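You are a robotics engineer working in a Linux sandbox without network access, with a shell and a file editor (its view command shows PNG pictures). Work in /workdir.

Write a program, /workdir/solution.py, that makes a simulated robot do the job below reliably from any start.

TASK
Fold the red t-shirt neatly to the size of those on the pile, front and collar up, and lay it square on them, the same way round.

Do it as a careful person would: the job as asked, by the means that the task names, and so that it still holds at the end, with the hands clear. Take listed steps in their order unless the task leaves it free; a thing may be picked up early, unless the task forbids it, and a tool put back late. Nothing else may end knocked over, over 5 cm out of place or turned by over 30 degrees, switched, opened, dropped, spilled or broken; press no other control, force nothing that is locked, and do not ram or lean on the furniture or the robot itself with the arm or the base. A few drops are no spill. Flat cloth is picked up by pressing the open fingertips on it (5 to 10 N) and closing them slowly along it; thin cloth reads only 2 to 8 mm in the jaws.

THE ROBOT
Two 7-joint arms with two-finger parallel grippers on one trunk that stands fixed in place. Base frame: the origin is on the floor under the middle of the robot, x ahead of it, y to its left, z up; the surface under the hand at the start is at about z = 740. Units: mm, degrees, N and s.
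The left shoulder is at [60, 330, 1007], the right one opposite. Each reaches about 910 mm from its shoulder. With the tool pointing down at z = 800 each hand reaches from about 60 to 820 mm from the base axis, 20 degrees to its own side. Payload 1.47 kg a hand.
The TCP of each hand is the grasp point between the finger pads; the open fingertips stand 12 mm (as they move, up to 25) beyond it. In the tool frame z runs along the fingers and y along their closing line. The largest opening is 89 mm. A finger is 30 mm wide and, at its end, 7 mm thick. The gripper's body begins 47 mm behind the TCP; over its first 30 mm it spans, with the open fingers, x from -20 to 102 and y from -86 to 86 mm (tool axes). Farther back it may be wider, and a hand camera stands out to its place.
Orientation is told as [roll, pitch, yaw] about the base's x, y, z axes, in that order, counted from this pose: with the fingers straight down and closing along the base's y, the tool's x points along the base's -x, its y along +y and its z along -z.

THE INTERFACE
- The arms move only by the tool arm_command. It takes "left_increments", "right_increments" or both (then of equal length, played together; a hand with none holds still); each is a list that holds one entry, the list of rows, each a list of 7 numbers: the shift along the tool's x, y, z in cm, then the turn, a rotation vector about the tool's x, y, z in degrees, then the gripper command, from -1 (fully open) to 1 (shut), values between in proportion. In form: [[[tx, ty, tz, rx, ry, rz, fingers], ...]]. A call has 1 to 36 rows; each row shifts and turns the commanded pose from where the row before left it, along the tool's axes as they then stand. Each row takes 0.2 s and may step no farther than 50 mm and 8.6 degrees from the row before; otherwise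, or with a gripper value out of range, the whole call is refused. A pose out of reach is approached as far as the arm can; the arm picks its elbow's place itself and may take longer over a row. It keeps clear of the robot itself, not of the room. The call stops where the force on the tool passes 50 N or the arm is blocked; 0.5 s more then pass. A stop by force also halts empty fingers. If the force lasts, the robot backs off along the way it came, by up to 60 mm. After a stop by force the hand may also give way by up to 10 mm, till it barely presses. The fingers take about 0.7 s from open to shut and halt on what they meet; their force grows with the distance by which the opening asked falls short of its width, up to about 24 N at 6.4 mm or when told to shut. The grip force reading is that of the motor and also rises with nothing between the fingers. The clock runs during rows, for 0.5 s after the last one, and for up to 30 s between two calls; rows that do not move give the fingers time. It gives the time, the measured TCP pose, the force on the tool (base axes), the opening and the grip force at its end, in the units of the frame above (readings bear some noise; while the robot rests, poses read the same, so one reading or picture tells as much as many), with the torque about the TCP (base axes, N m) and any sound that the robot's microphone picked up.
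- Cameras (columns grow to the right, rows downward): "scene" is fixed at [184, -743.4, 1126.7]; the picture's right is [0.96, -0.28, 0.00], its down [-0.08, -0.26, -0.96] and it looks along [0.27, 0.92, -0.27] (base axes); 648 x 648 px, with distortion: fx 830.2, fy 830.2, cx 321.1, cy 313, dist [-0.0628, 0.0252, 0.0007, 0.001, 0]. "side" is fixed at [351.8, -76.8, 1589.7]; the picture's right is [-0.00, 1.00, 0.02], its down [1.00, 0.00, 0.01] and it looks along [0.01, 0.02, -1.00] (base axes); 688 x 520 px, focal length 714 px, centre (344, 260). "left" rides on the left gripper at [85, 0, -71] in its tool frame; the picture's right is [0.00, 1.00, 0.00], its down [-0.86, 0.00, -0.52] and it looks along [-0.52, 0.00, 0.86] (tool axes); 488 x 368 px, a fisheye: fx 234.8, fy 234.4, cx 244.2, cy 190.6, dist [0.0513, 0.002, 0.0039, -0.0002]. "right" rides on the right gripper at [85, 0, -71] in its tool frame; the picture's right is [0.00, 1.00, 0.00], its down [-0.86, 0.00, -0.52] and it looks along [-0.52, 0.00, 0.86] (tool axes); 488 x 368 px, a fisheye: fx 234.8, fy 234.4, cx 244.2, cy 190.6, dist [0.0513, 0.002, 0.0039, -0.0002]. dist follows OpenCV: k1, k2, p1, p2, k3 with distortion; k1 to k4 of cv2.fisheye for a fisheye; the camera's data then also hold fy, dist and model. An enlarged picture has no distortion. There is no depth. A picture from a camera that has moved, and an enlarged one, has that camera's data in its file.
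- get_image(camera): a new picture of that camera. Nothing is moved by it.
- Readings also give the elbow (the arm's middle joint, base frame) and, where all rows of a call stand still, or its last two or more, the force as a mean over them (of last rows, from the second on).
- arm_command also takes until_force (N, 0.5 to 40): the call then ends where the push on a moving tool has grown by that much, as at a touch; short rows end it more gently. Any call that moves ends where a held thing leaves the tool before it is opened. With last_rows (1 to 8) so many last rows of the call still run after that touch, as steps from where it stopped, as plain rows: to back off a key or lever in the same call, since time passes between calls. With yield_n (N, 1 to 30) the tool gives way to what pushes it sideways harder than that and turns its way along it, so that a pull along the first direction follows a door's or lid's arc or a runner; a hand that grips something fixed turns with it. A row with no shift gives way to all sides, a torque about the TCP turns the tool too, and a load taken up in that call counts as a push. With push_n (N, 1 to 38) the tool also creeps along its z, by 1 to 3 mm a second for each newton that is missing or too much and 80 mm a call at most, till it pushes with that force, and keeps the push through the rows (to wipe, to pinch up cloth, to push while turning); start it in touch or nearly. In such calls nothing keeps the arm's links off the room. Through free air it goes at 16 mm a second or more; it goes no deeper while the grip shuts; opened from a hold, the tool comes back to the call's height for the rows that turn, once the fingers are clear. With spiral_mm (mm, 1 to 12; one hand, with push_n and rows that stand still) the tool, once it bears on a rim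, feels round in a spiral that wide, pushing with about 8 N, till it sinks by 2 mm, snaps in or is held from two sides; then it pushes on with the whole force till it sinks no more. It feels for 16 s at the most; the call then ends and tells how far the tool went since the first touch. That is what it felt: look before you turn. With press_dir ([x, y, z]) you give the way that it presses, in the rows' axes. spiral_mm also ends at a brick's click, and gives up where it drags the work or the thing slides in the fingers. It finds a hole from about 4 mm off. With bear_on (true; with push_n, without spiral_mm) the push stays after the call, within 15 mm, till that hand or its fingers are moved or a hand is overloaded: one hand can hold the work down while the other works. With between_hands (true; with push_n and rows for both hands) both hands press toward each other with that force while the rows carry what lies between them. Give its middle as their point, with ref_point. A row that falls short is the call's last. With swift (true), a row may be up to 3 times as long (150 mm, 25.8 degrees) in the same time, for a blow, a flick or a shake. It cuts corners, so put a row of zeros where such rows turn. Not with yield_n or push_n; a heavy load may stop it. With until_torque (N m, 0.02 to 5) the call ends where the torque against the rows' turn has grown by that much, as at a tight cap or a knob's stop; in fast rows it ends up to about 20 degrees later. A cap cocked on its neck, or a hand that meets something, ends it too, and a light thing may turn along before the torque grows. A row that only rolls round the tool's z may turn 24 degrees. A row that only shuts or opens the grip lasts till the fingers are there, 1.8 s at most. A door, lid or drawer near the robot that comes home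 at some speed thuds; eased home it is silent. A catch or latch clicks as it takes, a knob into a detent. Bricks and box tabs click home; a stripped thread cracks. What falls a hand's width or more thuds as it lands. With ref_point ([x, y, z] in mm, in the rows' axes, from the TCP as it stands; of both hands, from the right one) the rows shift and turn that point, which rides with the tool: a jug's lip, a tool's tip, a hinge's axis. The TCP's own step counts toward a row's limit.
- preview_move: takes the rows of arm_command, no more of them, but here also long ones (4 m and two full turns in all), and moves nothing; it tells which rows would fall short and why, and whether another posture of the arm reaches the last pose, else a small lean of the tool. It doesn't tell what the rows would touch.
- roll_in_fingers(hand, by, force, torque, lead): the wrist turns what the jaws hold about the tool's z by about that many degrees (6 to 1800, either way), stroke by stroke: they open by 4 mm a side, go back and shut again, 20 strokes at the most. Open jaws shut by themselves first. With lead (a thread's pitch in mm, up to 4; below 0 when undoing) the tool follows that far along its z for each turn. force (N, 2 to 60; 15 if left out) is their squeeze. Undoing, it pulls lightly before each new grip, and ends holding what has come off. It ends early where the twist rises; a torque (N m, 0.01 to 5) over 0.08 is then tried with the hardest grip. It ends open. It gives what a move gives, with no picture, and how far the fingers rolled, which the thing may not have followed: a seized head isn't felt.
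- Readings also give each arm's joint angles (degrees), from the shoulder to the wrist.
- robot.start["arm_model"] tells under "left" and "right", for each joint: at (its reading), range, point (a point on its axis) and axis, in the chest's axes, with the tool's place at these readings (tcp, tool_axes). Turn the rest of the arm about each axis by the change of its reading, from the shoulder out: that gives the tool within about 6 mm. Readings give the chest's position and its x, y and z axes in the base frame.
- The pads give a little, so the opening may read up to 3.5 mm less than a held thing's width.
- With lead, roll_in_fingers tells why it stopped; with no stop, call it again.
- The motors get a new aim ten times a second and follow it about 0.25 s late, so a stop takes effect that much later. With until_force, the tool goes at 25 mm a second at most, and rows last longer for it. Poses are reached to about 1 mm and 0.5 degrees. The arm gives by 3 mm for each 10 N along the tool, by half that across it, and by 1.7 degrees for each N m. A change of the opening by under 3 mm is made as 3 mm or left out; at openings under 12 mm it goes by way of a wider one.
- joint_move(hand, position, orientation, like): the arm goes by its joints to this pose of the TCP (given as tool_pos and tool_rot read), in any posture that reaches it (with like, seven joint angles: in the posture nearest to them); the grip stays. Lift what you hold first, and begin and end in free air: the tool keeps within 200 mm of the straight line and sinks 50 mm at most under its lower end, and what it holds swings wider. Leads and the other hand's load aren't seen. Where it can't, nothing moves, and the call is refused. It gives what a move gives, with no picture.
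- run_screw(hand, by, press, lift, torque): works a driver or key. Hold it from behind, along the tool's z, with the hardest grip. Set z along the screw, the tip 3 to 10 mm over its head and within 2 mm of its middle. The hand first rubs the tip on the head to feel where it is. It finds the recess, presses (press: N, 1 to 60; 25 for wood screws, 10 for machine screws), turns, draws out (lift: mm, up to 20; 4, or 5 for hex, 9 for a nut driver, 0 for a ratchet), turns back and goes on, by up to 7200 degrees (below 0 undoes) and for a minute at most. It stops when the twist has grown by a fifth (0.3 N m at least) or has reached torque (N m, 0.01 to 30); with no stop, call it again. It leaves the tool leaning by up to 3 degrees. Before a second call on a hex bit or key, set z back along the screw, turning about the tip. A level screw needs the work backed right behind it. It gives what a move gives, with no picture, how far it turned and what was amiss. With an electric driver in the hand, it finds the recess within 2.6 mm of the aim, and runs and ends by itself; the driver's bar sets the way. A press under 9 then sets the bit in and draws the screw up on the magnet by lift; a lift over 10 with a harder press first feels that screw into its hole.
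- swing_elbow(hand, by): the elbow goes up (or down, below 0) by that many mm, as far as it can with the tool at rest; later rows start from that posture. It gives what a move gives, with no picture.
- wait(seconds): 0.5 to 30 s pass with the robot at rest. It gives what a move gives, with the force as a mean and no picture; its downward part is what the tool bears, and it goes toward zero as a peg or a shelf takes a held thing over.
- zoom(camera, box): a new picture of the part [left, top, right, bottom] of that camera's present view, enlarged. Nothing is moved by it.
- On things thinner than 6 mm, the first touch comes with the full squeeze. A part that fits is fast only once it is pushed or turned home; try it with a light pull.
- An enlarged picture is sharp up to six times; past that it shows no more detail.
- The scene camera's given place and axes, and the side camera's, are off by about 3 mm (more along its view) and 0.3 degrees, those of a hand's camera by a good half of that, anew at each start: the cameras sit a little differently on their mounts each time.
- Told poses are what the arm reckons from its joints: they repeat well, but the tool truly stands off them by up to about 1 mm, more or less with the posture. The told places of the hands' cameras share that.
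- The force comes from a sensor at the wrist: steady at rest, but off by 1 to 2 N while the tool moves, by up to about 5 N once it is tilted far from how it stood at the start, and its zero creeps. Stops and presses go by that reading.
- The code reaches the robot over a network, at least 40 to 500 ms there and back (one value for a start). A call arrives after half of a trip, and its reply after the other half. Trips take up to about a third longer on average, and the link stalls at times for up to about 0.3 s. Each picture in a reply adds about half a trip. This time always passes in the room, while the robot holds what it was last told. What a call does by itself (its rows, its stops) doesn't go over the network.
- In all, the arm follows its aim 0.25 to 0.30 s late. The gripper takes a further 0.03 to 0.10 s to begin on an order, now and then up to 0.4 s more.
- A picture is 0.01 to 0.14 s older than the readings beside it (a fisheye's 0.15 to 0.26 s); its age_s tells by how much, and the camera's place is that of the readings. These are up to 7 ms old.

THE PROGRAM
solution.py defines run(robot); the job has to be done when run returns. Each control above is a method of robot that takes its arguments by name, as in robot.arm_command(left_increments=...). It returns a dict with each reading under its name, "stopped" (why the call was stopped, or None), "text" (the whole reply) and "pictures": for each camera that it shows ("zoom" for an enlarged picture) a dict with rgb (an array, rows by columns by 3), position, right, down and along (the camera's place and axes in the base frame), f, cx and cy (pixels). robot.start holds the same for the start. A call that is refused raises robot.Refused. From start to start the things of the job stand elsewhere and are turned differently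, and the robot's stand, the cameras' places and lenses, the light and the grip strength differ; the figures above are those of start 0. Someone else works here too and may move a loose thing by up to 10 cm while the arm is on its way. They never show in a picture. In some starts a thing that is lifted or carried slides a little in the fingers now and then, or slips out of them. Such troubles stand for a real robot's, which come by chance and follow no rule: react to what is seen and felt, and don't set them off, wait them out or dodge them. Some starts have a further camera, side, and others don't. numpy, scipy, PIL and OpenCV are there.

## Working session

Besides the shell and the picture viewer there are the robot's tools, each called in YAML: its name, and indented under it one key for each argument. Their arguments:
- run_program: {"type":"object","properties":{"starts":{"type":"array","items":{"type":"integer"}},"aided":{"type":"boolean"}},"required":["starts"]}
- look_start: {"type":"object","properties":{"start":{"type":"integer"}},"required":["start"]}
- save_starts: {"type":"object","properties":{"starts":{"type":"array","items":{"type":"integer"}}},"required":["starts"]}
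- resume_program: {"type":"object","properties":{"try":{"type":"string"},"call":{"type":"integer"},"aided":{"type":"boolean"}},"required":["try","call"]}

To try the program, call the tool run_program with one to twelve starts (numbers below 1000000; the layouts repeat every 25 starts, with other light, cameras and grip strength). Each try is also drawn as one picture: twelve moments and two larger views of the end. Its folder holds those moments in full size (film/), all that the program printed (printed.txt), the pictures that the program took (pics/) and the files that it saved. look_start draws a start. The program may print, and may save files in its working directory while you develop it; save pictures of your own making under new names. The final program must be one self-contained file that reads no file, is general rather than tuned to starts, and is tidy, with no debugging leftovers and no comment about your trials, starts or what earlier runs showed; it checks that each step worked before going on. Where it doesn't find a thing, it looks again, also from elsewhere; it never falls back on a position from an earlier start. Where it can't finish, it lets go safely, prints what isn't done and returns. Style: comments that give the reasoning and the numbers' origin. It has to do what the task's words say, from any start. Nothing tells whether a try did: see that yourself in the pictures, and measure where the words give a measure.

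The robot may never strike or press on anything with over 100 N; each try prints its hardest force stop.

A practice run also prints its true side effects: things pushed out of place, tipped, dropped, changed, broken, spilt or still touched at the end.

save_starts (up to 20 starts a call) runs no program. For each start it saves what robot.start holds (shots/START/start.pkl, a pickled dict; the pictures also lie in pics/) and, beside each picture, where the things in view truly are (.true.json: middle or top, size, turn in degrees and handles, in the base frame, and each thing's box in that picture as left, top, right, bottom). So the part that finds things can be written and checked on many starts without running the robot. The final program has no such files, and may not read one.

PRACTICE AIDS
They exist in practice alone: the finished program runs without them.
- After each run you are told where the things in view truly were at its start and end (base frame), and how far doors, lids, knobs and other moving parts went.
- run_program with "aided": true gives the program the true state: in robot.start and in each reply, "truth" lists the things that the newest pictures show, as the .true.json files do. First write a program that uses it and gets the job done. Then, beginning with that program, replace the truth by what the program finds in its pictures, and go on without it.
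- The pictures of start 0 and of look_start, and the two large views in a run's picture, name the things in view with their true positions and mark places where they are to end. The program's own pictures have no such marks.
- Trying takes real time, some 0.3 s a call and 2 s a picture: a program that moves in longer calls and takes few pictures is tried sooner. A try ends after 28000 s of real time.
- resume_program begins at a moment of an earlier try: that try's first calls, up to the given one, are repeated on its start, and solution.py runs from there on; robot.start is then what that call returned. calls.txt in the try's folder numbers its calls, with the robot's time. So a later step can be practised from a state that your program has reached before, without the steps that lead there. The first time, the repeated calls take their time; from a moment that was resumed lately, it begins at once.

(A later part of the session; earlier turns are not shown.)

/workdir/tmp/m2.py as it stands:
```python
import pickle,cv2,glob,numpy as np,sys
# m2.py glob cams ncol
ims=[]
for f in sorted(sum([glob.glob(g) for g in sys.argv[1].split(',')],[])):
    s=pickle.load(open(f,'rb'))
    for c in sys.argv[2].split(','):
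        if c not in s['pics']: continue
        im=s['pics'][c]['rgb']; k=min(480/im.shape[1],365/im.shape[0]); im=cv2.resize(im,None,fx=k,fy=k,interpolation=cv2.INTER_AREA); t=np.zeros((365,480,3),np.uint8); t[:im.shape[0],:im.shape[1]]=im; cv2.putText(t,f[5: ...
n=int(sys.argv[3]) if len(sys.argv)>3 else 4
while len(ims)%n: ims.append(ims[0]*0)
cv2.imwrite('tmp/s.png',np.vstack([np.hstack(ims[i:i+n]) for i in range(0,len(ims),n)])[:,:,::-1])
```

```bash
cd /workdir && sed -i "s/re.search(r'PILE (\\\\S+) (\\\\S+) (\\\\S+)',log)/re.search(r'PILE (\\\\S+) (\\\\S+) (\\\\S+)',log)/" tmp/fin.py && python tmp/fin.py 020 0.8; for d in runs/020_*; do echo $d; grep -E '^(PILE|STRIP|PLAN|END|VARIANT)' $d/log.txt | cut -c1-200; done; cat runs/020_start2001/log.txt | cut -c1-230
```

```text
020_start1000 corners [(-121, -101), (103, -100), (98, 98), (-123, 99)] neck [109, -11] top 44.0
020_start2001 corners [(-119, 102), (-124, -106), (94, -102), (94, 106)] neck [110, 3] top 42.0
020_start3002 corners [(-119, 110), (-118, -96), (102, -105), (96, 103)] neck [110, 4] top 48.0
020_start4006 corners [(-108, 113), (-120, -96), (101, -95), (99, 107)] neck [114, 4] top 45.0
020_start5008 corners [(-125, 108), (-130, -94), (94, -105), (105, 104)] neck [113, 4] top 39.0
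020_start6010 corners [(-119, -94), (100, -108), (81, 130), (-119, 108)] neck [110, -2] top 42.0
020_start7011 corners [(-113, 106), (-114, -104), (98, -103), (102, 101)] neck [112, 8] top 40.0
020_start8013 corners [(-115, 98), (-115, -97), (108, -105), (105, 98)] neck [110, -10] top 50.0
020_start9015 corners [(-114, 116), (-129, -72), (77, -105), (103, 115)] neck [96, 10] top 47.0
020_start10020 corners [(-124, -99), (95, -92), (96, 112), (-118, 118)] neck [108, 15] top 45.0
020_start20022 corners [(-111, -98), (108, -101), (100, 99), (-120, 94)] neck [115, 7] top 47.0
020_start30024 corners [(-113, 106), (-122, -95), (95, -112), (110, 99)] neck [110, -2] top 40.0
runs/020_start1000
VARIANT {'STRIP_HALF': 84, 'STRIP_OPENING': 44}
PILE 466.48809556288455 -512.7336082329016 -6.897171637496115 779 ([1.4, 0.4], 0.1)
STRIP [224.3, -3.0] 0.8 {'hem': [[11.0, 20.9], [10.3, -29.1]], 'neck': [474.6, -9.3]} HOLD {'left': 7.6, 'right': 6.8}
PLAN 0 9
END [] {'hem': [[92.2, 66.3], [75.2, -42.5]], 'neck': [109.6, -11.2]}
runs/020_start10020
VARIANT {'STRIP_HALF': 84, 'STRIP_OPENING': 44}
PILE 377.24822238806394 -320.9992987214005 -15.239480834414081 784 ([2.2, 0.6], 0.8)
STRIP [228.9, 4.8] 0.1 {'hem': [[11.1, 29.2], [14.0, -26.8]], 'neck': [478.1, 10.2]} HOLD {'left': 7.2, 'right': 6.4}
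PLAN 0 124
END [] {'hem': [[81.9, 52.4], [78.1, -44.0]], 'neck': [108.6, 15.1]}
runs/020_start2001
VARIANT {'STRIP_HALF': 84, 'STRIP_OPENING': 44}
PILE 344.5595000628667 -374.8793633304575 0.32459870725364226 780 ([0.6, 3.1], 0.3)
STRIP [243.7, -26.8] 7.8 {'hem': [[7.5, 23.0], [10.8, -26.9]], 'neck': [473.9, 1.7]} HOLD {'left': 7.0, 'right': 7.0}
PLAN 0 124
END [] {'hem': [[91.7, 53.4], [84.1, -52.6]], 'neck': [110.5, 3.3]}
runs/020_start20022
VARIANT {'STRIP_HALF': 81, 'STRIP_OPENING': 50}
PILE 358.68097547390204 -475.00684089903257 -4.071482217013084 781 ([-2.4, 0.8], -0.1)
STRIP [202.4, 10.2] -0.8 {'hem': [[15.1, 33.1], [17.1, -33.9]], 'neck': [478.6, 2.7]} HOLD {'left': 8.1, 'right': 7.3}
PLAN 0 124
END [] {'hem': [[95.9, 51.9], [96.6, -43.2]], 'neck': [115.1, 7.2]}
runs/020_start3002
VARIANT {'STRIP_HALF': 81, 'STRIP_OPENING': 50}
PILE 404.37715156092816 -420.4543199018252 2.2312638856431306 780 ([0.5, 3.5], 0.2)
STRIP [202.2, 14.3] -1.8 {'hem': [[9.6, 38.1], [15.6, -25.8]], 'neck': [474.0, 1.8]} HOLD {'left': 8.0, 'right': 8.4}
PLAN 0 124
END [] {'hem': [[86.8, 55.1], [80.0, -42.7]], 'neck': [110.9, 4.1]}
runs/020_start30024
VARIANT {'STRIP_HALF': 84, 'STRIP_OPENING': 44}
PILE 507.25379824424886 -418.7593309095639 5.93429096160213 768 ([-0.3, 6.3], 1.9)
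STRIP [237.7, -15.5] 5.5 {'hem': [[11.0, 27.6], [15.0, -24.0]], 'neck': [478.5, 0.6]} HOLD {'left': 7.7, 'right': 6.7}
PLAN 0 114
END [] {'hem': [[100.4, 49.6], [91.4, -56.0]], 'neck': [110.1, -2.6]}
runs/020_start4006
VARIANT {'STRIP_HALF': 84, 'STRIP_OPENING': 44}
PILE 453.8883621602753 -432.2644073948264 1.0222593635012913 778 ([-1.1, 1.7], 1.0)
STRIP [200.5, 4.9] 1.1 {'hem': [[9.0, 27.9], [12.9, -30.2]], 'neck': [475.6, 3.0]} HOLD {'left': 6.8, 'right': 7.2}
PLAN 0 119
END [] {'hem': [[94.2, 60.6], [86.3, -47.3]], 'neck': [114.2, 4.2]}
runs/020_start5008
VARIANT {'STRIP_HALF': 84, 'STRIP_OPENING': 44}
PILE 372.4199309331494 -417.5437378987301 9.393654017250896 776 ([0.8, 2.4], 0.4)
STRIP [272.1, -21.0] 6.7 {'hem': [[14.1, 26.5], [12.5, -30.7]], 'neck': [479.2, 0.2]} HOLD {'left': 7.2, 'right': 6.4}
PLAN 0 124
END [] {'hem': [[82.6, 67.0], [80.3, -39.1]], 'neck': [113.8, 4.0]}
runs/020_start6010
VARIANT {'STRIP_HALF': 81, 'STRIP_OPENING': 50}
PILE 549.5347870885062 -433.6910974076946 -13.937796022479091 782 ([3.3, 1.2], 1.1)
STRIP [232.9, 12.6] -1.5 {'hem': [[16.3, 31.9], [11.9, -29.3]], 'neck': [478.2, 3.8]} HOLD {'left': 7.3, 'right': 7.3}
PLAN 0 24
END [] {'hem': [[91.4, 94.5], [75.4, -28.0]], 'neck': [110.4, -2.8]}
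runs/020_start7011
VARIANT {'STRIP_HALF': 84, 'STRIP_OPENING': 44}
PILE 431.50367018930234 -510.57172441363167 14.567085735631224 781 ([-0.4, 0.5], 0.6)
STRIP [219.4, -7.8] -0.0 {'hem': [[10.6, 19.8], [12.6, -24.2]], 'neck': [477.6, -0.2]} HOLD {'left': 6.7, 'right': 7.7}
PLAN 0 124
END [] {'hem': [[100.2, 41.7], [101.1, -50.5]], 'neck': [112.3, 8.6]}
runs/020_start8013
VARIANT {'STRIP_HALF': 84, 'STRIP_OPENING': 44}
PILE 522.1409907853375 -479.6141143367044 10.500872445268158 778 ([1.5, 2.2], 0.5)
STRIP [211.4, 18.9] 0.7 {'hem': [[17.2, 46.9], [22.3, -27.2]], 'neck': [481.6, -3.7]} HOLD {'left': 6.0, 'right': 7.2}
PLAN 0 44
END [] {'hem': [[86.9, 52.7], [78.4, -42.4]], 'neck': [110.8, -10.8]}
runs/020_start9015
VARIANT {'STRIP_HALF': 81, 'STRIP_OPENING': 50}
PILE 430.9098509660255 -436.3539923687459 24.62355694438307 782 ([-1.6, 1.4], 0.6)
STRIP [240.8, 0.9] 1.3 {'hem': [[12.8, 24.8], [14.6, -25.2]], 'neck': [478.4, 2.0]} HOLD {'left': 7.6, 'right': 7.3}
PLAN 0 124
END [] {'hem': [[89.5, 46.3], [85.9, -84.1]], 'neck': [96.1, 10.2]}
VARIANT {'STRIP_HALF': 84, 'STRIP_OPENING': 44}
1 joint left  t=2.6 real=4  | [470.3, 177.0, 1098.4] w=89.0 F=[-0.1, 0.0, 0.1] | [434.3, -161.4, 1067.7] w=89.0 F=[0.1, 0.0, 0.1] 
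2 joint right  t=5.0 real=7  | [470.2, 177.2, 1098.5] w=89.0 F=[-0.1, 0.2, 0.1] | [470.1, -176.5, 1099.1] w=89.0 F=[-0.2, 0.2, -0.3] 
3 image left
4 image right
  MATCH 19 20 [98.8, 99.2]
SHIRT [232.7, 51.4] 6.7 () {'hem': [[2.9, 185.6], [0.5, -179.6]], 'neck': [485.6, 0.3]}
5 joint left  t=9.3 real=18  | [265.6, -43.4, 874.0] w=89.0 F=[-0.2, 0.1, 0.2] | [470.1, -176.9, 1099.2] w=89.0 F=[-0.2, 0.1, -0.1] 
6 joint right  t=11.8 real=22  | [265.9, -43.4, 874.2] w=89.0 F=[0.0, 0.1, 0.2] | [701.8, -16.0, 876.0] w=89.0 F=[-0.1, 0.0, -0.2] 
7 image left
8 image right
  MATCH 19 12 [71.3, 91.4]
  REFIT [3.3, 3.1] -0.2 {'hem': [[-1.0, 182.5], [-2.3, -182.7]], 'neck': [482.3, -1.4]}
9 arm_c 5  t=14.1 real=40  | [265.4, -43.3, 774.4] w=39.7 F=[-0.2, -0.2, 0.2] | [700.7, -7.0, 779.7] w=39.7 F=[0.0, -0.1, -0.1] 
10 arm_c 4 push t=15.6 real=63  | [266.1, -44.3, 766.6] w=40.0 F=[-1.2, 1.8, 7.9] | [705.4, -6.5, 770.2] w=40.0 F=[-0.5, -0.3, 2.4] 
11 arm_c 4 push t=17.1 real=105  | [266.0, -44.1, 766.7] w=39.7 F=[-0.9, 1.0, 7.0] | [706.6, -5.9, 770.3] w=40.0 F=[-2.1, -0.9, 6.3] 
12 arm_c 4 push t=29.1 real=360  | [267.4, -45.1, 767.7] w=7.0 F=[0.2, 0.1, 7.6] | [708.7, -6.4, 770.6] w=3.2 F=[-0.3, -0.4, 6.1] 
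13 arm_c 12  t=32.3 real=408  | [250.0, 80.6, 935.5] w=3.5 F=[0.2, 0.0, -0.1] | [687.6, 101.9, 932.7] w=3.2 F=[-0.3, -0.2, -0.5] 
14 arm_c 13  t=35.7 real=468  | [271.9, -105.8, 771.3] w=3.5 F=[-0.2, 1.0, 3.1] | [708.7, -68.3, 773.9] w=3.2 F=[-0.3, 0.1, 0.7] 
15 arm_c 3  t=42.0 real=592  | [271.7, -105.0, 770.6] w=25.0 F=[-0.2, -0.3, 1.6] | [708.7, -68.4, 773.9] w=25.3 F=[-0.1, -0.1, 0.0] 
16 arm_c 4  t=43.6 real=613  | [273.0, -108.5, 874.3] w=25.0 F=[-0.1, 0.0, 0.1] | [709.2, -80.1, 875.8] w=25.3 F=[-0.2, -0.3, -0.1] 
17 joint left  t=47.6 real=618  | [470.1, 256.3, 1098.7] w=25.0 F=[-0.2, 0.0, 0.3] | [709.5, -80.2, 875.8] w=25.3 F=[0.1, -0.1, -0.2] 
18 joint right  t=49.7 real=623  | [469.9, 256.3, 1098.5] w=25.0 F=[-0.1, -0.1, 0.0] | [469.9, -97.4, 1099.2] w=25.3 F=[-0.1, 0.1, -0.3] 
19 image left
20 image right
  MATCH 15 20 [100.0, 100.0]
SHIRT [240.5, -29.0] 6.8 (-1,) {'hem': [[1.4, 184.1], [10.0, -21.4]], 'neck': [482.9, -0.4]}
21 joint left  t=53.0 real=630  | [680.5, 145.8, 876.5] w=25.0 F=[-0.7, 0.0, 0.6] | [470.1, -97.5, 1099.2] w=25.3 F=[0.1, -0.2, -0.5] 
22 joint right  t=56.3 real=635  | [680.7, 146.2, 876.6] w=25.0 F=[-0.8, 0.5, 0.6] | [250.3, 71.4, 874.2] w=25.3 F=[0.0, -0.2, -0.1] 
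23 image left
24 image right
  MATCH 15 12 [76.8, 86.4]
  REFIT [1.9, 6.3] -0.4 {'hem': [[-1.7, 177.8], [8.3, -27.6]], 'neck': [481.0, -3.5]}
25 arm_c 5  t=58.5 real=650  | [681.9, 137.7, 779.0] w=40.0 F=[-0.2, 0.3, 0.4] | [250.7, 69.6, 774.3] w=40.0 F=[-0.1, -0.3, -0.1] 
26 arm_c 4 push t=60.0 real=673  | [685.2, 138.0, 769.7] w=40.0 F=[-0.6, 0.3, 1.5] | [250.9, 70.8, 766.6] w=40.3 F=[-1.1, -2.1, 8.3] 
27 arm_c 4 push t=61.5 real=700  | [687.1, 138.1, 769.2] w=40.3 F=[-1.4, 0.3, 5.4] | [250.9, 70.9, 766.6] w=40.3 F=[-0.7, -1.9, 7.8] 
28 arm_c 4 push t=68.7 real=840  | [688.8, 135.9, 770.0] w=3.5 F=[-0.4, -1.1, 7.0] | [251.8, 72.6, 767.8] w=3.8 F=[1.1, 0.8, 6.5] 
29 arm_c 14  t=72.2 real=909  | [704.7, -40.2, 931.7] w=3.2 F=[-0.9, 0.7, 0.4] | [271.6, -123.3, 937.0] w=3.8 F=[0.5, -0.2, -0.7] 
30 arm_c 13  t=75.5 real=991  | [684.4, 129.0, 775.0] w=3.2 F=[-0.2, 0.1, 0.8] | [250.7, 61.0, 770.5] w=3.8 F=[0.0, -1.1, 2.3] 
31 arm_c 3  t=77.4 real=1034  | [684.5, 128.8, 775.2] w=25.3 F=[-0.1, 0.3, 0.2] | [250.0, 61.3, 770.8] w=25.3 F=[0.2, 0.1, 0.9] 
32 arm_c 4  t=79.1 real=1057  | [681.4, 139.8, 875.9] w=25.3 F=[-0.3, 0.9, 0.6] | [251.5, 64.5, 873.2] w=25.3 F=[0.0, -0.1, -0.5] 
33 joint left  t=81.6 real=1061  | [469.7, 176.6, 1099.1] w=25.3 F=[-0.1, 0.0, 0.3] | [251.5, 64.3, 872.8] w=25.3 F=[0.1, -0.2, -0.2] 
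34 joint right  t=85.0 real=1067  | [470.2, 176.5, 1098.9] w=25.3 F=[0.0, 0.0, 0.2] | [470.6, -177.8, 1099.1] w=25.3 F=[0.0, -0.2, -0.3] 
35 image left
36 image right
  MATCH 11 20 [100.0, 99.4]
SHIRT [237.8, -28.6] 7.8 (-1, 1) {'hem': [[10.3, 22.4], [12.0, -24.3]], 'neck': [484.9, 2.0]}
37 joint right  t=87.9 real=1075  | [470.0, 176.6, 1098.9] w=25.3 F=[-0.1, 0.1, 0.5] | [450.7, -334.5, 1099.1] w=25.3 F=[0.0, -0.1, 0.0] 
38 image right
  MATCH 10 18 [98.1, 95.1]
  PRINT [-60.4, 4.3]
39 joint right  t=91.3 real=1085  | [470.0, 176.5, 1098.9] w=25.3 F=[-0.1, 0.0, 0.2] | [275.5, -312.9, 1064.4] w=25.3 F=[0.0, 0.0, -0.3] 
40 image right
41 joint right  t=93.2 real=1090  | [470.0, 176.5, 1098.9] w=25.3 F=[-0.1, 0.2, 0.0] | [275.5, -433.4, 1064.3] w=25.3 F=[-0.1, 0.1, 0.0] 
42 image right
  MATCH 10 10 [100.0, 94.3]
PILE 344.5595000628667 -374.8793633304575 0.32459870725364226 780 ([0.6, 3.1], 0.3)
43 joint left  t=96.9 real=1099  | [624.8, 124.1, 874.2] w=25.3 F=[0.0, 0.0, 0.3] | [275.9, -432.8, 1064.2] w=25.3 F=[-0.2, 0.0, -0.1] 
44 joint right  t=100.7 real=1105  | [624.8, 123.9, 874.1] w=25.3 F=[-0.2, 0.2, 0.1] | [651.3, -72.9, 874.5] w=25.3 F=[-0.1, -0.1, -0.1] 
45 image left
46 image right
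  MATCH 11 20 [64.0, 100.0]
47 arm_c 5  t=103.8 real=1124  | [632.3, 114.3, 781.1] w=43.5 F=[0.0, 0.1, 0.3] | [656.1, -57.5, 780.4] w=43.5 F=[0.0, 0.0, -0.1] 
48 arm_c 4 push t=105.3 real=1149  | [632.5, 114.3, 769.0] w=43.5 F=[0.0, 0.3, 1.2] | [656.2, -57.3, 768.9] w=43.5 F=[-0.5, -0.3, 1.6] 
49 arm_c 4 push t=106.8 real=1190  | [632.9, 113.4, 767.4] w=44.2 F=[-0.9, 0.2, 5.6] | [656.4, -56.3, 767.7] w=44.2 F=[-1.5, -0.2, 5.9] 
50 arm_c 4 push t=113.9 real=1470  | [633.6, 108.4, 768.8] w=7.0 F=[0.7, -6.2, 6.6] | [655.8, -50.4, 769.4] w=7.0 F=[-1.4, 5.9, 8.0] 
STRIP [243.7, -26.8] 7.8 {'hem': [[7.5, 23.0], [10.8, -26.9]], 'neck': [473.9, 1.7]} HOLD {'left': 7.0, 'right': 7.0}
51 arm_c 22  t=119.1 real=1634  | [523.3, 72.4, 1222.5] w=6.4 F=[-0.8, 0.8, 0.6] | [537.1, -20.5, 1223.0] w=6.4 F=[0.1, 0.4, -0.3] 
PLAN 0 124
52 preview every row is in reach
53 arm_c 18  t=123.7 real=1701  | [416.7, -327.3, 1228.5] w=6.4 F=[-0.9, 0.8, 0.5] | [416.2, -421.8, 1227.2] w=6.4 F=[-0.2, 0.4, -0.1] 
54 arm_c 15  t=127.5 real=1747  | [456.6, -327.1, 1208.8] w=6.4 F=[-0.7, 0.8, 0.5] | [456.8, -421.5, 1208.4] w=6.4 F=[-0.2, 0.4, -0.3] 
55 arm_c 16  t=131.3 real=1799  | [240.7, -280.8, 988.8] w=6.4 F=[-0.9, -2.1, 0.6] | [241.1, -468.9, 990.3] w=6.4 F=[0.2, 3.0, -0.2] 
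56 arm_c 14  t=134.9 real=1855  | [371.2, -284.9, 821.8] w=6.4 F=[-0.9, -1.8, 2.6] | [372.5, -464.0, 821.3] w=6.1 F=[-0.1, 3.3, 2.5] 
57 arm_c 5  t=137.8 real=1892  | [372.4, -283.3, 820.1] w=43.5 F=[-0.7, 0.7, 1.2] | [372.6, -463.9, 821.0] w=44.2 F=[-0.2, 0.4, 0.7] 
58 arm_c 5  t=139.5 real=1907  | [344.8, -243.6, 948.9] w=43.5 F=[-0.9, 0.5, 0.6] | [347.5, -506.6, 949.6] w=44.5 F=[-0.5, 0.1, 0.1] 
59 joint left  t=143.0 real=1913  | [429.8, 329.7, 1023.9] w=43.5 F=[-0.1, 0.1, 0.2] | [347.8, -506.4, 949.1] w=44.5 F=[-0.3, 0.5, 0.1] 
60 joint right  t=146.7 real=1918  | [430.0, 329.8, 1024.2] w=43.5 F=[0.1, 0.1, 0.1] | [274.5, -375.4, 1064.0] w=44.5 F=[-0.1, 0.4, 0.0] 
61 image right
  PRINT [-55.3, 2.3]
END [] {'hem': [[91.7, 53.4], [84.1, -52.6]], 'neck': [110.5, 3.3]}
62 wait None  t=148.1 real=1921  | [430.0, 329.9, 1024.2] w=43.5 F=[0.1, 0.2, 0.0] | [274.6, -375.5, 1064.2] w=44.5 F=[0.0, 0.5, -0.1] 
63 image right
64 joint left  t=153.1 real=1929  | [341.5, -144.5, 859.7] w=43.5 F=[-1.0, 0.4, 0.9] | [274.5, -375.5, 1064.2] w=44.5 F=[-0.2, 0.4, 0.1] 
65 image left
```

View /workdir/tmp/o.png

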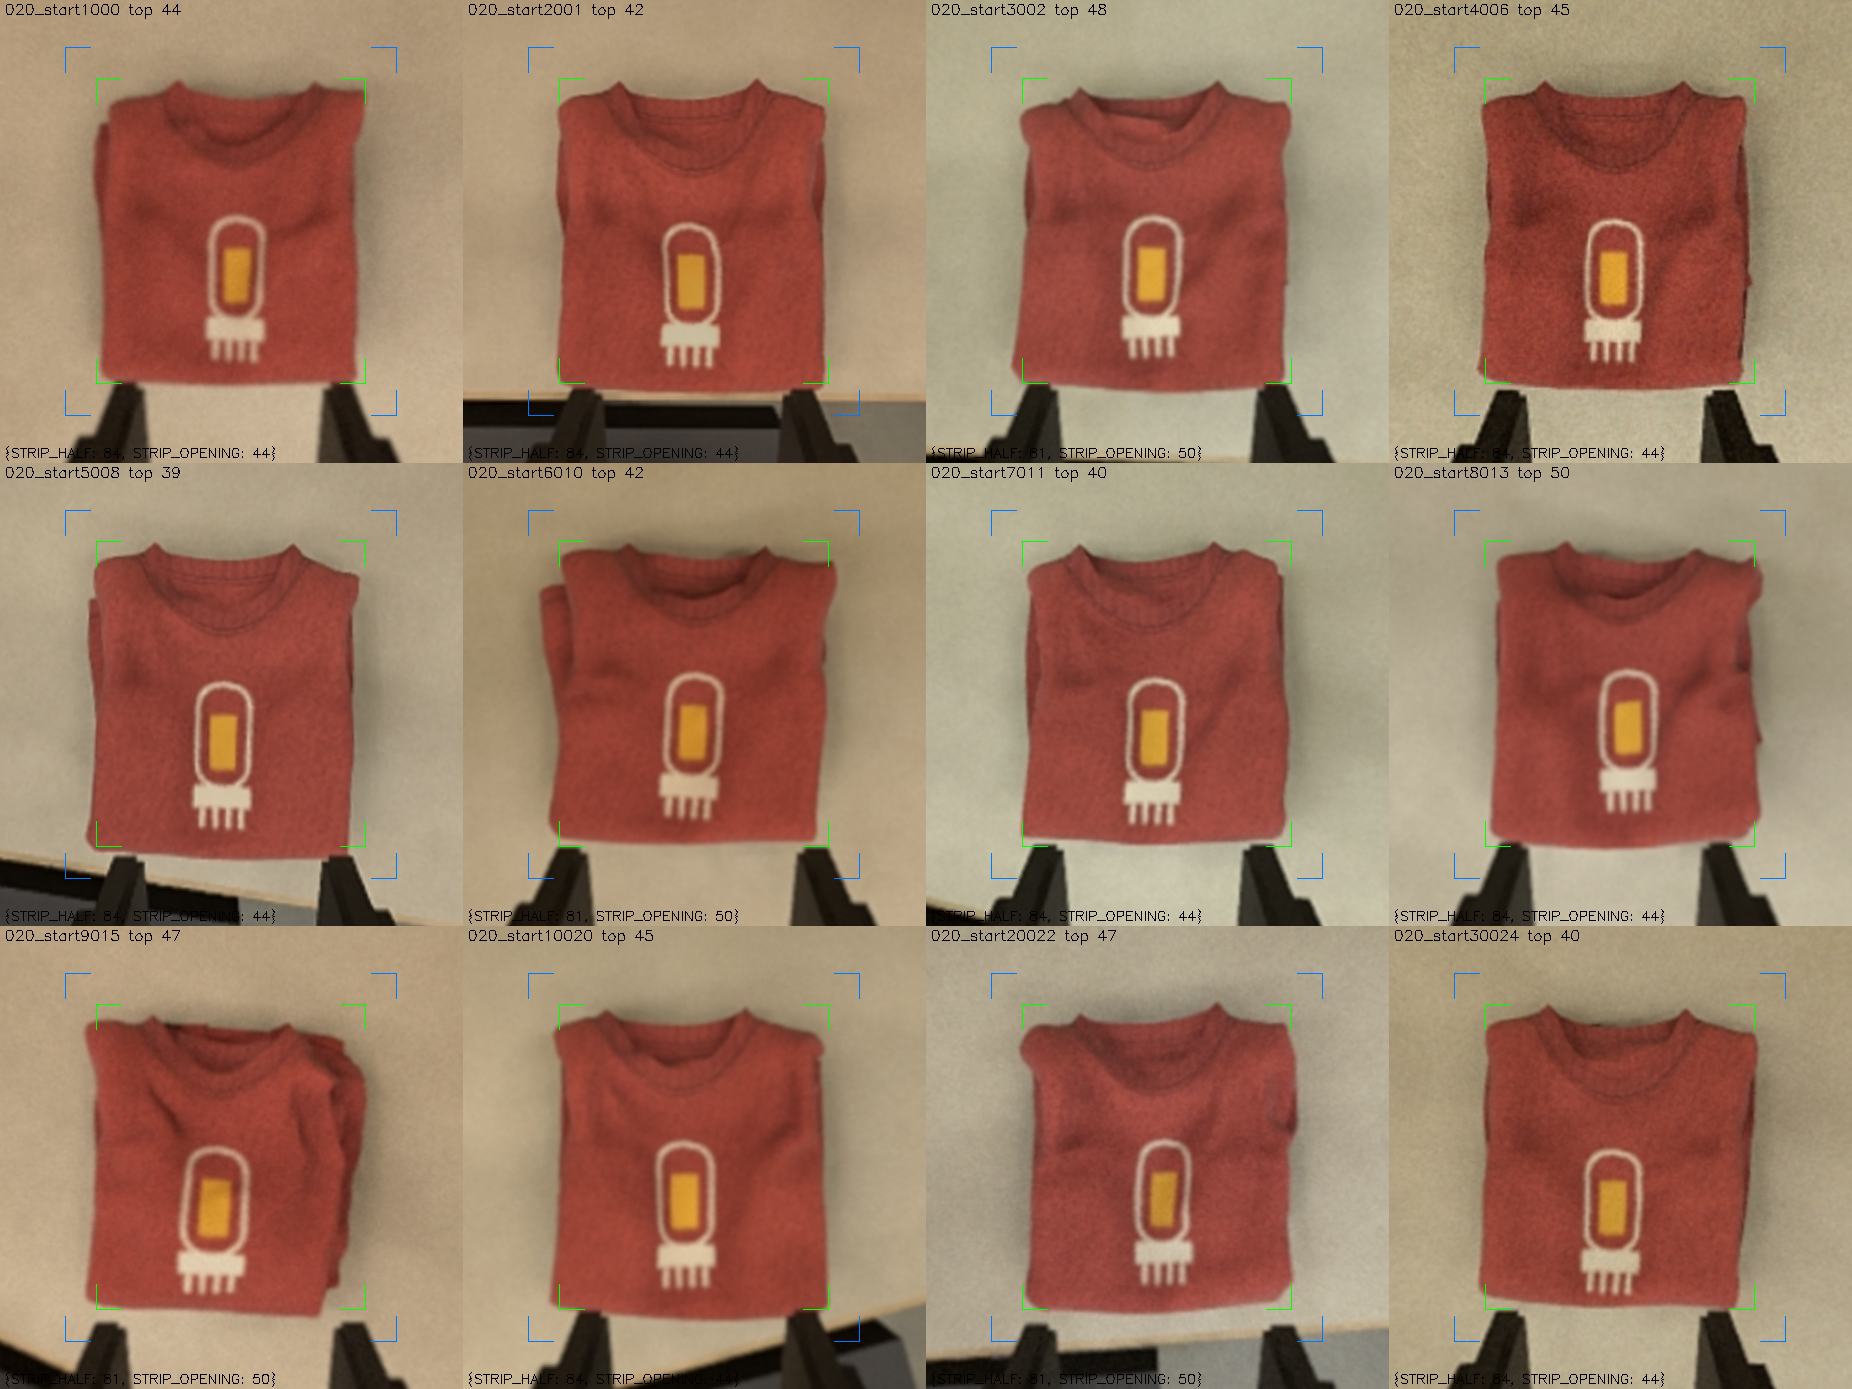

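```bash
cd /workdir && tail -n 22 runs/020_start9015/log.txt | cut -c1-330; echo; tail -n 22 runs/020_start6010/log.txt | cut -c1-230; grep -h -A1 "MATCH 1[59] 12" runs/020_*/log.txt | grep -v "^--" | paste - - | cut -c1-170;  python tmp/m2.py 'runs/020_*/snap_*_e.pkl' left 4
```

```text
49 arm_c 4 push t=85.7 real=824  | [642.2, 93.0, 769.2] w=50.5 F=[-0.1, 0.0, 0.7] | [647.0, -70.8, 769.0] w=50.0 F=[-0.3, 0.4, 1.0] 
50 arm_c 4 push t=87.1 real=856  | [643.2, 91.5, 766.5] w=50.8 F=[-1.9, -0.4, 6.9] | [647.7, -69.8, 766.9] w=50.5 F=[-1.7, 0.6, 6.2] 
51 arm_c 4 push t=94.5 real=1156  | [643.7, 85.4, 768.7] w=7.6 F=[-0.5, -6.7, 6.9] | [647.2, -64.6, 769.5] w=7.3 F=[-0.1, 6.6, 6.8] 
STRIP [240.8, 0.9] 1.3 {'hem': [[12.8, 24.8], [14.6, -25.2]], 'neck': [478.4, 2.0]} HOLD {'left': 7.6, 'right': 7.3}
52 arm_c 22  t=99.6 real=1329  | [530.3, 58.7, 1225.0] w=6.5 F=[-0.3, 0.4, -0.5] | [532.0, -37.9, 1224.1] w=2.4 F=[-3.3, 3.8, -1.6] 
PLAN 0 124
53 preview every row is in reach
54 arm_c 19  t=104.1 real=1420  | [476.8, -363.9, 1230.4] w=6.5 F=[-0.1, 0.0, -0.6] | [515.7, -449.8, 1231.5] w=2.4 F=[-2.4, 4.1, -2.9] 
55 arm_c 15  t=107.7 real=1490  | [513.6, -346.1, 1210.8] w=6.5 F=[-0.2, 0.3, -0.2] | [552.6, -431.5, 1210.8] w=2.4 F=[-2.4, 3.7, -2.9] 
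56 arm_c 16  t=111.5 real=1584  | [305.6, -394.1, 993.7] w=6.5 F=[0.7, -1.0, -0.3] | [381.7, -562.5, 991.8] w=2.4 F=[-0.7, 2.8, -2.7] 
57 arm_c 13  t=114.7 real=1658  | [422.3, -345.0, 825.7] w=5.9 F=[0.5, -1.3, 1.3] | [495.1, -503.6, 824.0] w=2.4 F=[-2.6, 3.3, -0.2] 
58 arm_c 5  t=117.1 real=1695  | [422.4, -344.3, 825.6] w=50.5 F=[0.0, 0.3, 0.2] | [495.4, -504.7, 823.3] w=50.5 F=[-1.7, 1.8, -1.0] 
59 arm_c 6  t=119.0 real=1715  | [378.5, -313.5, 950.4] w=50.5 F=[0.1, 0.0, 0.3] | [489.6, -554.4, 952.2] w=50.5 F=[-1.0, 1.2, -2.1] 
60 joint left  t=123.1 real=1721  | [429.8, 330.0, 1023.8] w=50.5 F=[-0.1, 0.1, 0.1] | [489.4, -554.0, 952.2] w=50.5 F=[-1.0, 2.0, -2.2] 
61 joint right  t=125.7 real=1726  | [430.1, 329.7, 1023.9] w=50.5 F=[-0.1, -0.1, 0.2] | [366.9, -465.7, 1064.4] w=50.5 F=[-1.3, 0.9, 0.5] 
62 image right
  PRINT [-56.7, 14.4]
END [] {'hem': [[89.5, 46.3], [85.9, -84.1]], 'neck': [96.1, 10.2]}
63 wait None  t=126.9 real=1729  | [430.1, 329.8, 1024.0] w=50.5 F=[0.0, 0.0, 0.2] | [367.0, -465.6, 1064.4] w=50.5 F=[-1.0, 1.1, 0.3] 
64 image right
65 joint left  t=130.7 real=1737  | [333.7, -227.7, 859.9] w=50.5 F=[-0.4, 0.3, -0.2] | [366.9, -465.7, 1064.4] w=50.5 F=[-1.4, 1.0, 0.6] 
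66 image left

49 arm_c 4 push t=93.3 real=1108  | [639.0, 82.0, 766.5] w=50.5 F=[-1.7, -0.2, 5.9] | [635.4, -77.7, 765.9] w=50.2 F=[-1.5, 0.2, 6.8] 
50 arm_c 4 push t=100.6 real=1343  | [638.9, 75.9, 768.7] w=7.3 F=[-1.1, -7.1, 7.9] | [635.9, -72.1, 768.7] w=7.3 F=[0.8, 6.1, 7.0] 
STRIP [232.9, 12.6] -1.5 {'hem': [[16.3, 31.9], [11.9, -29.3]], 'neck': [478.2, 3.8]} HOLD {'left': 7.3, 'right': 7.3}
51 arm_c 22  t=105.8 real=1509  | [531.7, 49.9, 1224.7] w=6.3 F=[-1.5, 3.4, -0.4] | [531.0, -44.8, 1225.6] w=6.3 F=[0.3, -0.6, -0.7] 
PLAN 0 24
52 preview every row is in reach
53 arm_c 19  t=110.6 real=1614  | [448.8, -334.9, 1224.6] w=6.3 F=[-2.1, 4.0, -0.9] | [417.9, -461.3, 1226.5] w=6.3 F=[-0.1, -0.5, -0.7] 
54 arm_c 12  t=113.7 real=1663  | [448.0, -334.9, 1207.4] w=6.3 F=[-2.3, 3.8, -1.0] | [417.0, -461.8, 1207.4] w=6.3 F=[-0.1, -0.5, -0.5] 
55 arm_c 6  t=116.6 real=1708  | [577.1, -366.7, 1101.8] w=6.3 F=[-2.4, 3.9, -0.9] | [544.5, -493.3, 1100.5] w=6.3 F=[-0.1, -0.7, -0.3] 
56 arm_c 13  t=119.9 real=1753  | [467.8, -320.7, 991.2] w=6.3 F=[-3.1, -4.3, -0.4] | [427.0, -496.5, 989.3] w=6.9 F=[1.6, 5.6, -0.1] 
57 arm_c 14  t=123.4 real=1806  | [594.5, -353.7, 823.7] w=6.3 F=[-2.7, -5.7, 1.7] | [553.5, -524.3, 823.4] w=7.3 F=[1.8, 8.4, 1.7] 
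58 arm_c 5  t=127.5 real=1856  | [590.2, -358.4, 827.3] w=50.5 F=[-0.5, 2.6, 0.6] | [553.8, -519.5, 825.0] w=50.5 F=[-0.2, 0.0, -0.3] 
59 arm_c 6  t=130.2 real=1871  | [592.1, -298.4, 944.4] w=50.5 F=[-0.9, 2.0, 0.3] | [517.7, -572.2, 949.6] w=50.5 F=[0.1, -0.1, 0.0] 
60 joint left  t=133.7 real=1874  | [430.2, 329.8, 1023.8] w=50.5 F=[-0.1, 0.2, 0.0] | [517.7, -572.2, 949.6] w=50.5 F=[-0.1, -0.1, -0.1] 
61 joint right  t=136.8 real=1877  | [430.2, 329.9, 1023.9] w=50.5 F=[-0.2, -0.1, -0.1] | [481.2, -416.5, 1064.6] w=50.5 F=[0.0, -0.1, 0.0] 
62 image right
  PRINT [-46.6, 2.8]
END [] {'hem': [[91.4, 94.5], [75.4, -28.0]], 'neck': [110.4, -2.8]}
63 wait None  t=138.2 real=1881  | [430.3, 330.0, 1024.0] w=50.5 F=[-0.1, -0.1, 0.0] | [481.4, -416.5, 1064.3] w=50.5 F=[0.1, -0.1, -0.1] 
64 image right
65 joint left  t=141.3 real=1887  | [602.5, -210.1, 860.2] w=50.5 F=[-3.6, 3.3, -1.7] | [481.4, -416.7, 1064.4] w=50.5 F=[0.0, 0.0, -0.2] 
66 image left
  MATCH 19 12 [72.1, 96.0]	  REFIT [-1.3, -1.1] -0.2 {'hem': [[-1.1, 181.9], [-1.1, -182.1]], 'neck': [482.9, -0.0]}
  MATCH 15 12 [77.3, 91.4]	  REFIT [-0.9, -0.2] 0.3 {'hem': [[7.2, 19.4], [-2.4, -181.4]], 'neck': [480.8, -7.2]}
  MATCH 19 12 [71.3, 90.8]	  REFIT [0.7, -3.1] 0.7 {'hem': [[-1.1, 184.1], [-2.6, -180.9]], 'neck': [481.7, -0.9]}
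  MATCH 15 12 [77.3, 93.3]	  REFIT [3.8, -3.8] 0.1 {'hem': [[-3.2, 182.0], [9.5, -14.0]], 'neck': [480.4, 5.7]}
  MATCH 19 12 [71.3, 91.4]	  REFIT [3.3, 3.1] -0.2 {'hem': [[-1.0, 182.5], [-2.3, -182.7]], 'neck': [482.3, -1.4]}
  MATCH 15 12 [76.8, 86.4]	  REFIT [1.9, 6.3] -0.4 {'hem': [[-1.7, 177.8], [8.3, -27.6]], 'neck': [481.0, -3.5]}
  MATCH 19 12 [70.9, 100.0]	  REFIT [0.1, -0.4] -0.1 {'hem': [[-0.1, 183.4], [1.1, -181.6]], 'neck': [484.0, 1.9]}
  MATCH 15 12 [77.3, 85.9]	  REFIT [0.1, 3.2] 0.6 {'hem': [[5.2, 20.2], [-0.8, -183.8]], 'neck': [483.2, -5.8]}
  MATCH 19 12 [57.0, 94.2]	  REFIT [4.0, -5.2] 0.5 {'hem': [[-0.7, 184.4], [-0.4, -180.8]], 'neck': [483.2, 1.2]}
  MATCH 15 12 [64.5, 83.8]	  REFIT [4.0, -4.4] 0.1 {'hem': [[-1.4, 182.6], [8.6, -21.2]], 'neck': [481.1, 0.4]}
  MATCH 19 12 [71.3, 94.3]	  REFIT [2.5, -2.2] 0.0 {'hem': [[0.0, 181.9], [1.1, -182.6]], 'neck': [484.0, 0.8]}
  MATCH 15 12 [77.3, 86.5]	  REFIT [2.0, -0.7] -0.1 {'hem': [[0.6, 180.2], [9.2, -19.1]], 'neck': [483.3, -0.2]}
  MATCH 19 12 [71.7, 92.0]	  REFIT [-1.9, 0.0] 0.7 {'hem': [[1.1, 181.4], [0.7, -183.6]], 'neck': [484.5, -0.8]}
  MATCH 15 12 [60.2, 94.5]	  REFIT [-1.2, -0.1] -0.5 {'hem': [[-3.8, 179.4], [9.6, -20.6]], 'neck': [481.6, 8.3]}
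  MATCH 19 12 [72.1, 91.5]	  REFIT [-0.7, 0.4] 0.2 {'hem': [[1.4, 180.0], [0.8, -185.2]], 'neck': [485.1, -2.9]}
  MATCH 15 12 [77.3, 92.6]	  REFIT [-1.2, -0.2] -0.3 {'hem': [[0.3, 179.3], [9.0, -23.6]], 'neck': [483.7, 0.1]}
  MATCH 19 12 [70.5, 95.3]	  REFIT [4.6, -2.4] 0.3 {'hem': [[-3.5, 183.5], [-2.8, -181.7]], 'neck': [480.6, 0.9]}
  MATCH 15 12 [76.8, 75.3]	  REFIT [4.1, -1.3] -0.3 {'hem': [[-3.6, 180.0], [5.0, -25.8]], 'neck': [480.2, 1.4]}
  MATCH 19 12 [71.3, 99.4]	  REFIT [2.0, 0.5] 0.4 {'hem': [[-1.5, 181.7], [-2.1, -183.3]], 'neck': [482.2, -1.3]}
  MATCH 15 12 [76.8, 86.4]	  REFIT [2.7, 1.9] 0.6 {'hem': [[2.9, 18.3], [-2.0, -182.7]], 'neck': [479.7, -4.2]}
  MATCH 19 12 [72.1, 100.0]	  REFIT [0.6, -1.1] 0.3 {'hem': [[0.4, 180.7], [-0.6, -184.4]], 'neck': [483.7, -2.3]}
  MATCH 15 12 [77.7, 90.2]	  REFIT [1.0, -4.4] 0.7 {'hem': [[7.9, 50.4], [-1.5, -182.4]], 'neck': [481.4, -3.7]}
  MATCH 19 12 [72.1, 90.9]	  REFIT [-1.3, 0.3] 0.2 {'hem': [[0.6, 181.3], [-0.1, -182.8]], 'neck': [483.9, -1.8]}
  MATCH 15 12 [77.3, 93.3]	  REFIT [-1.3, -0.1] -0.2 {'hem': [[-0.5, 179.5], [7.4, -22.6]], 'neck': [483.7, 2.6]}
```

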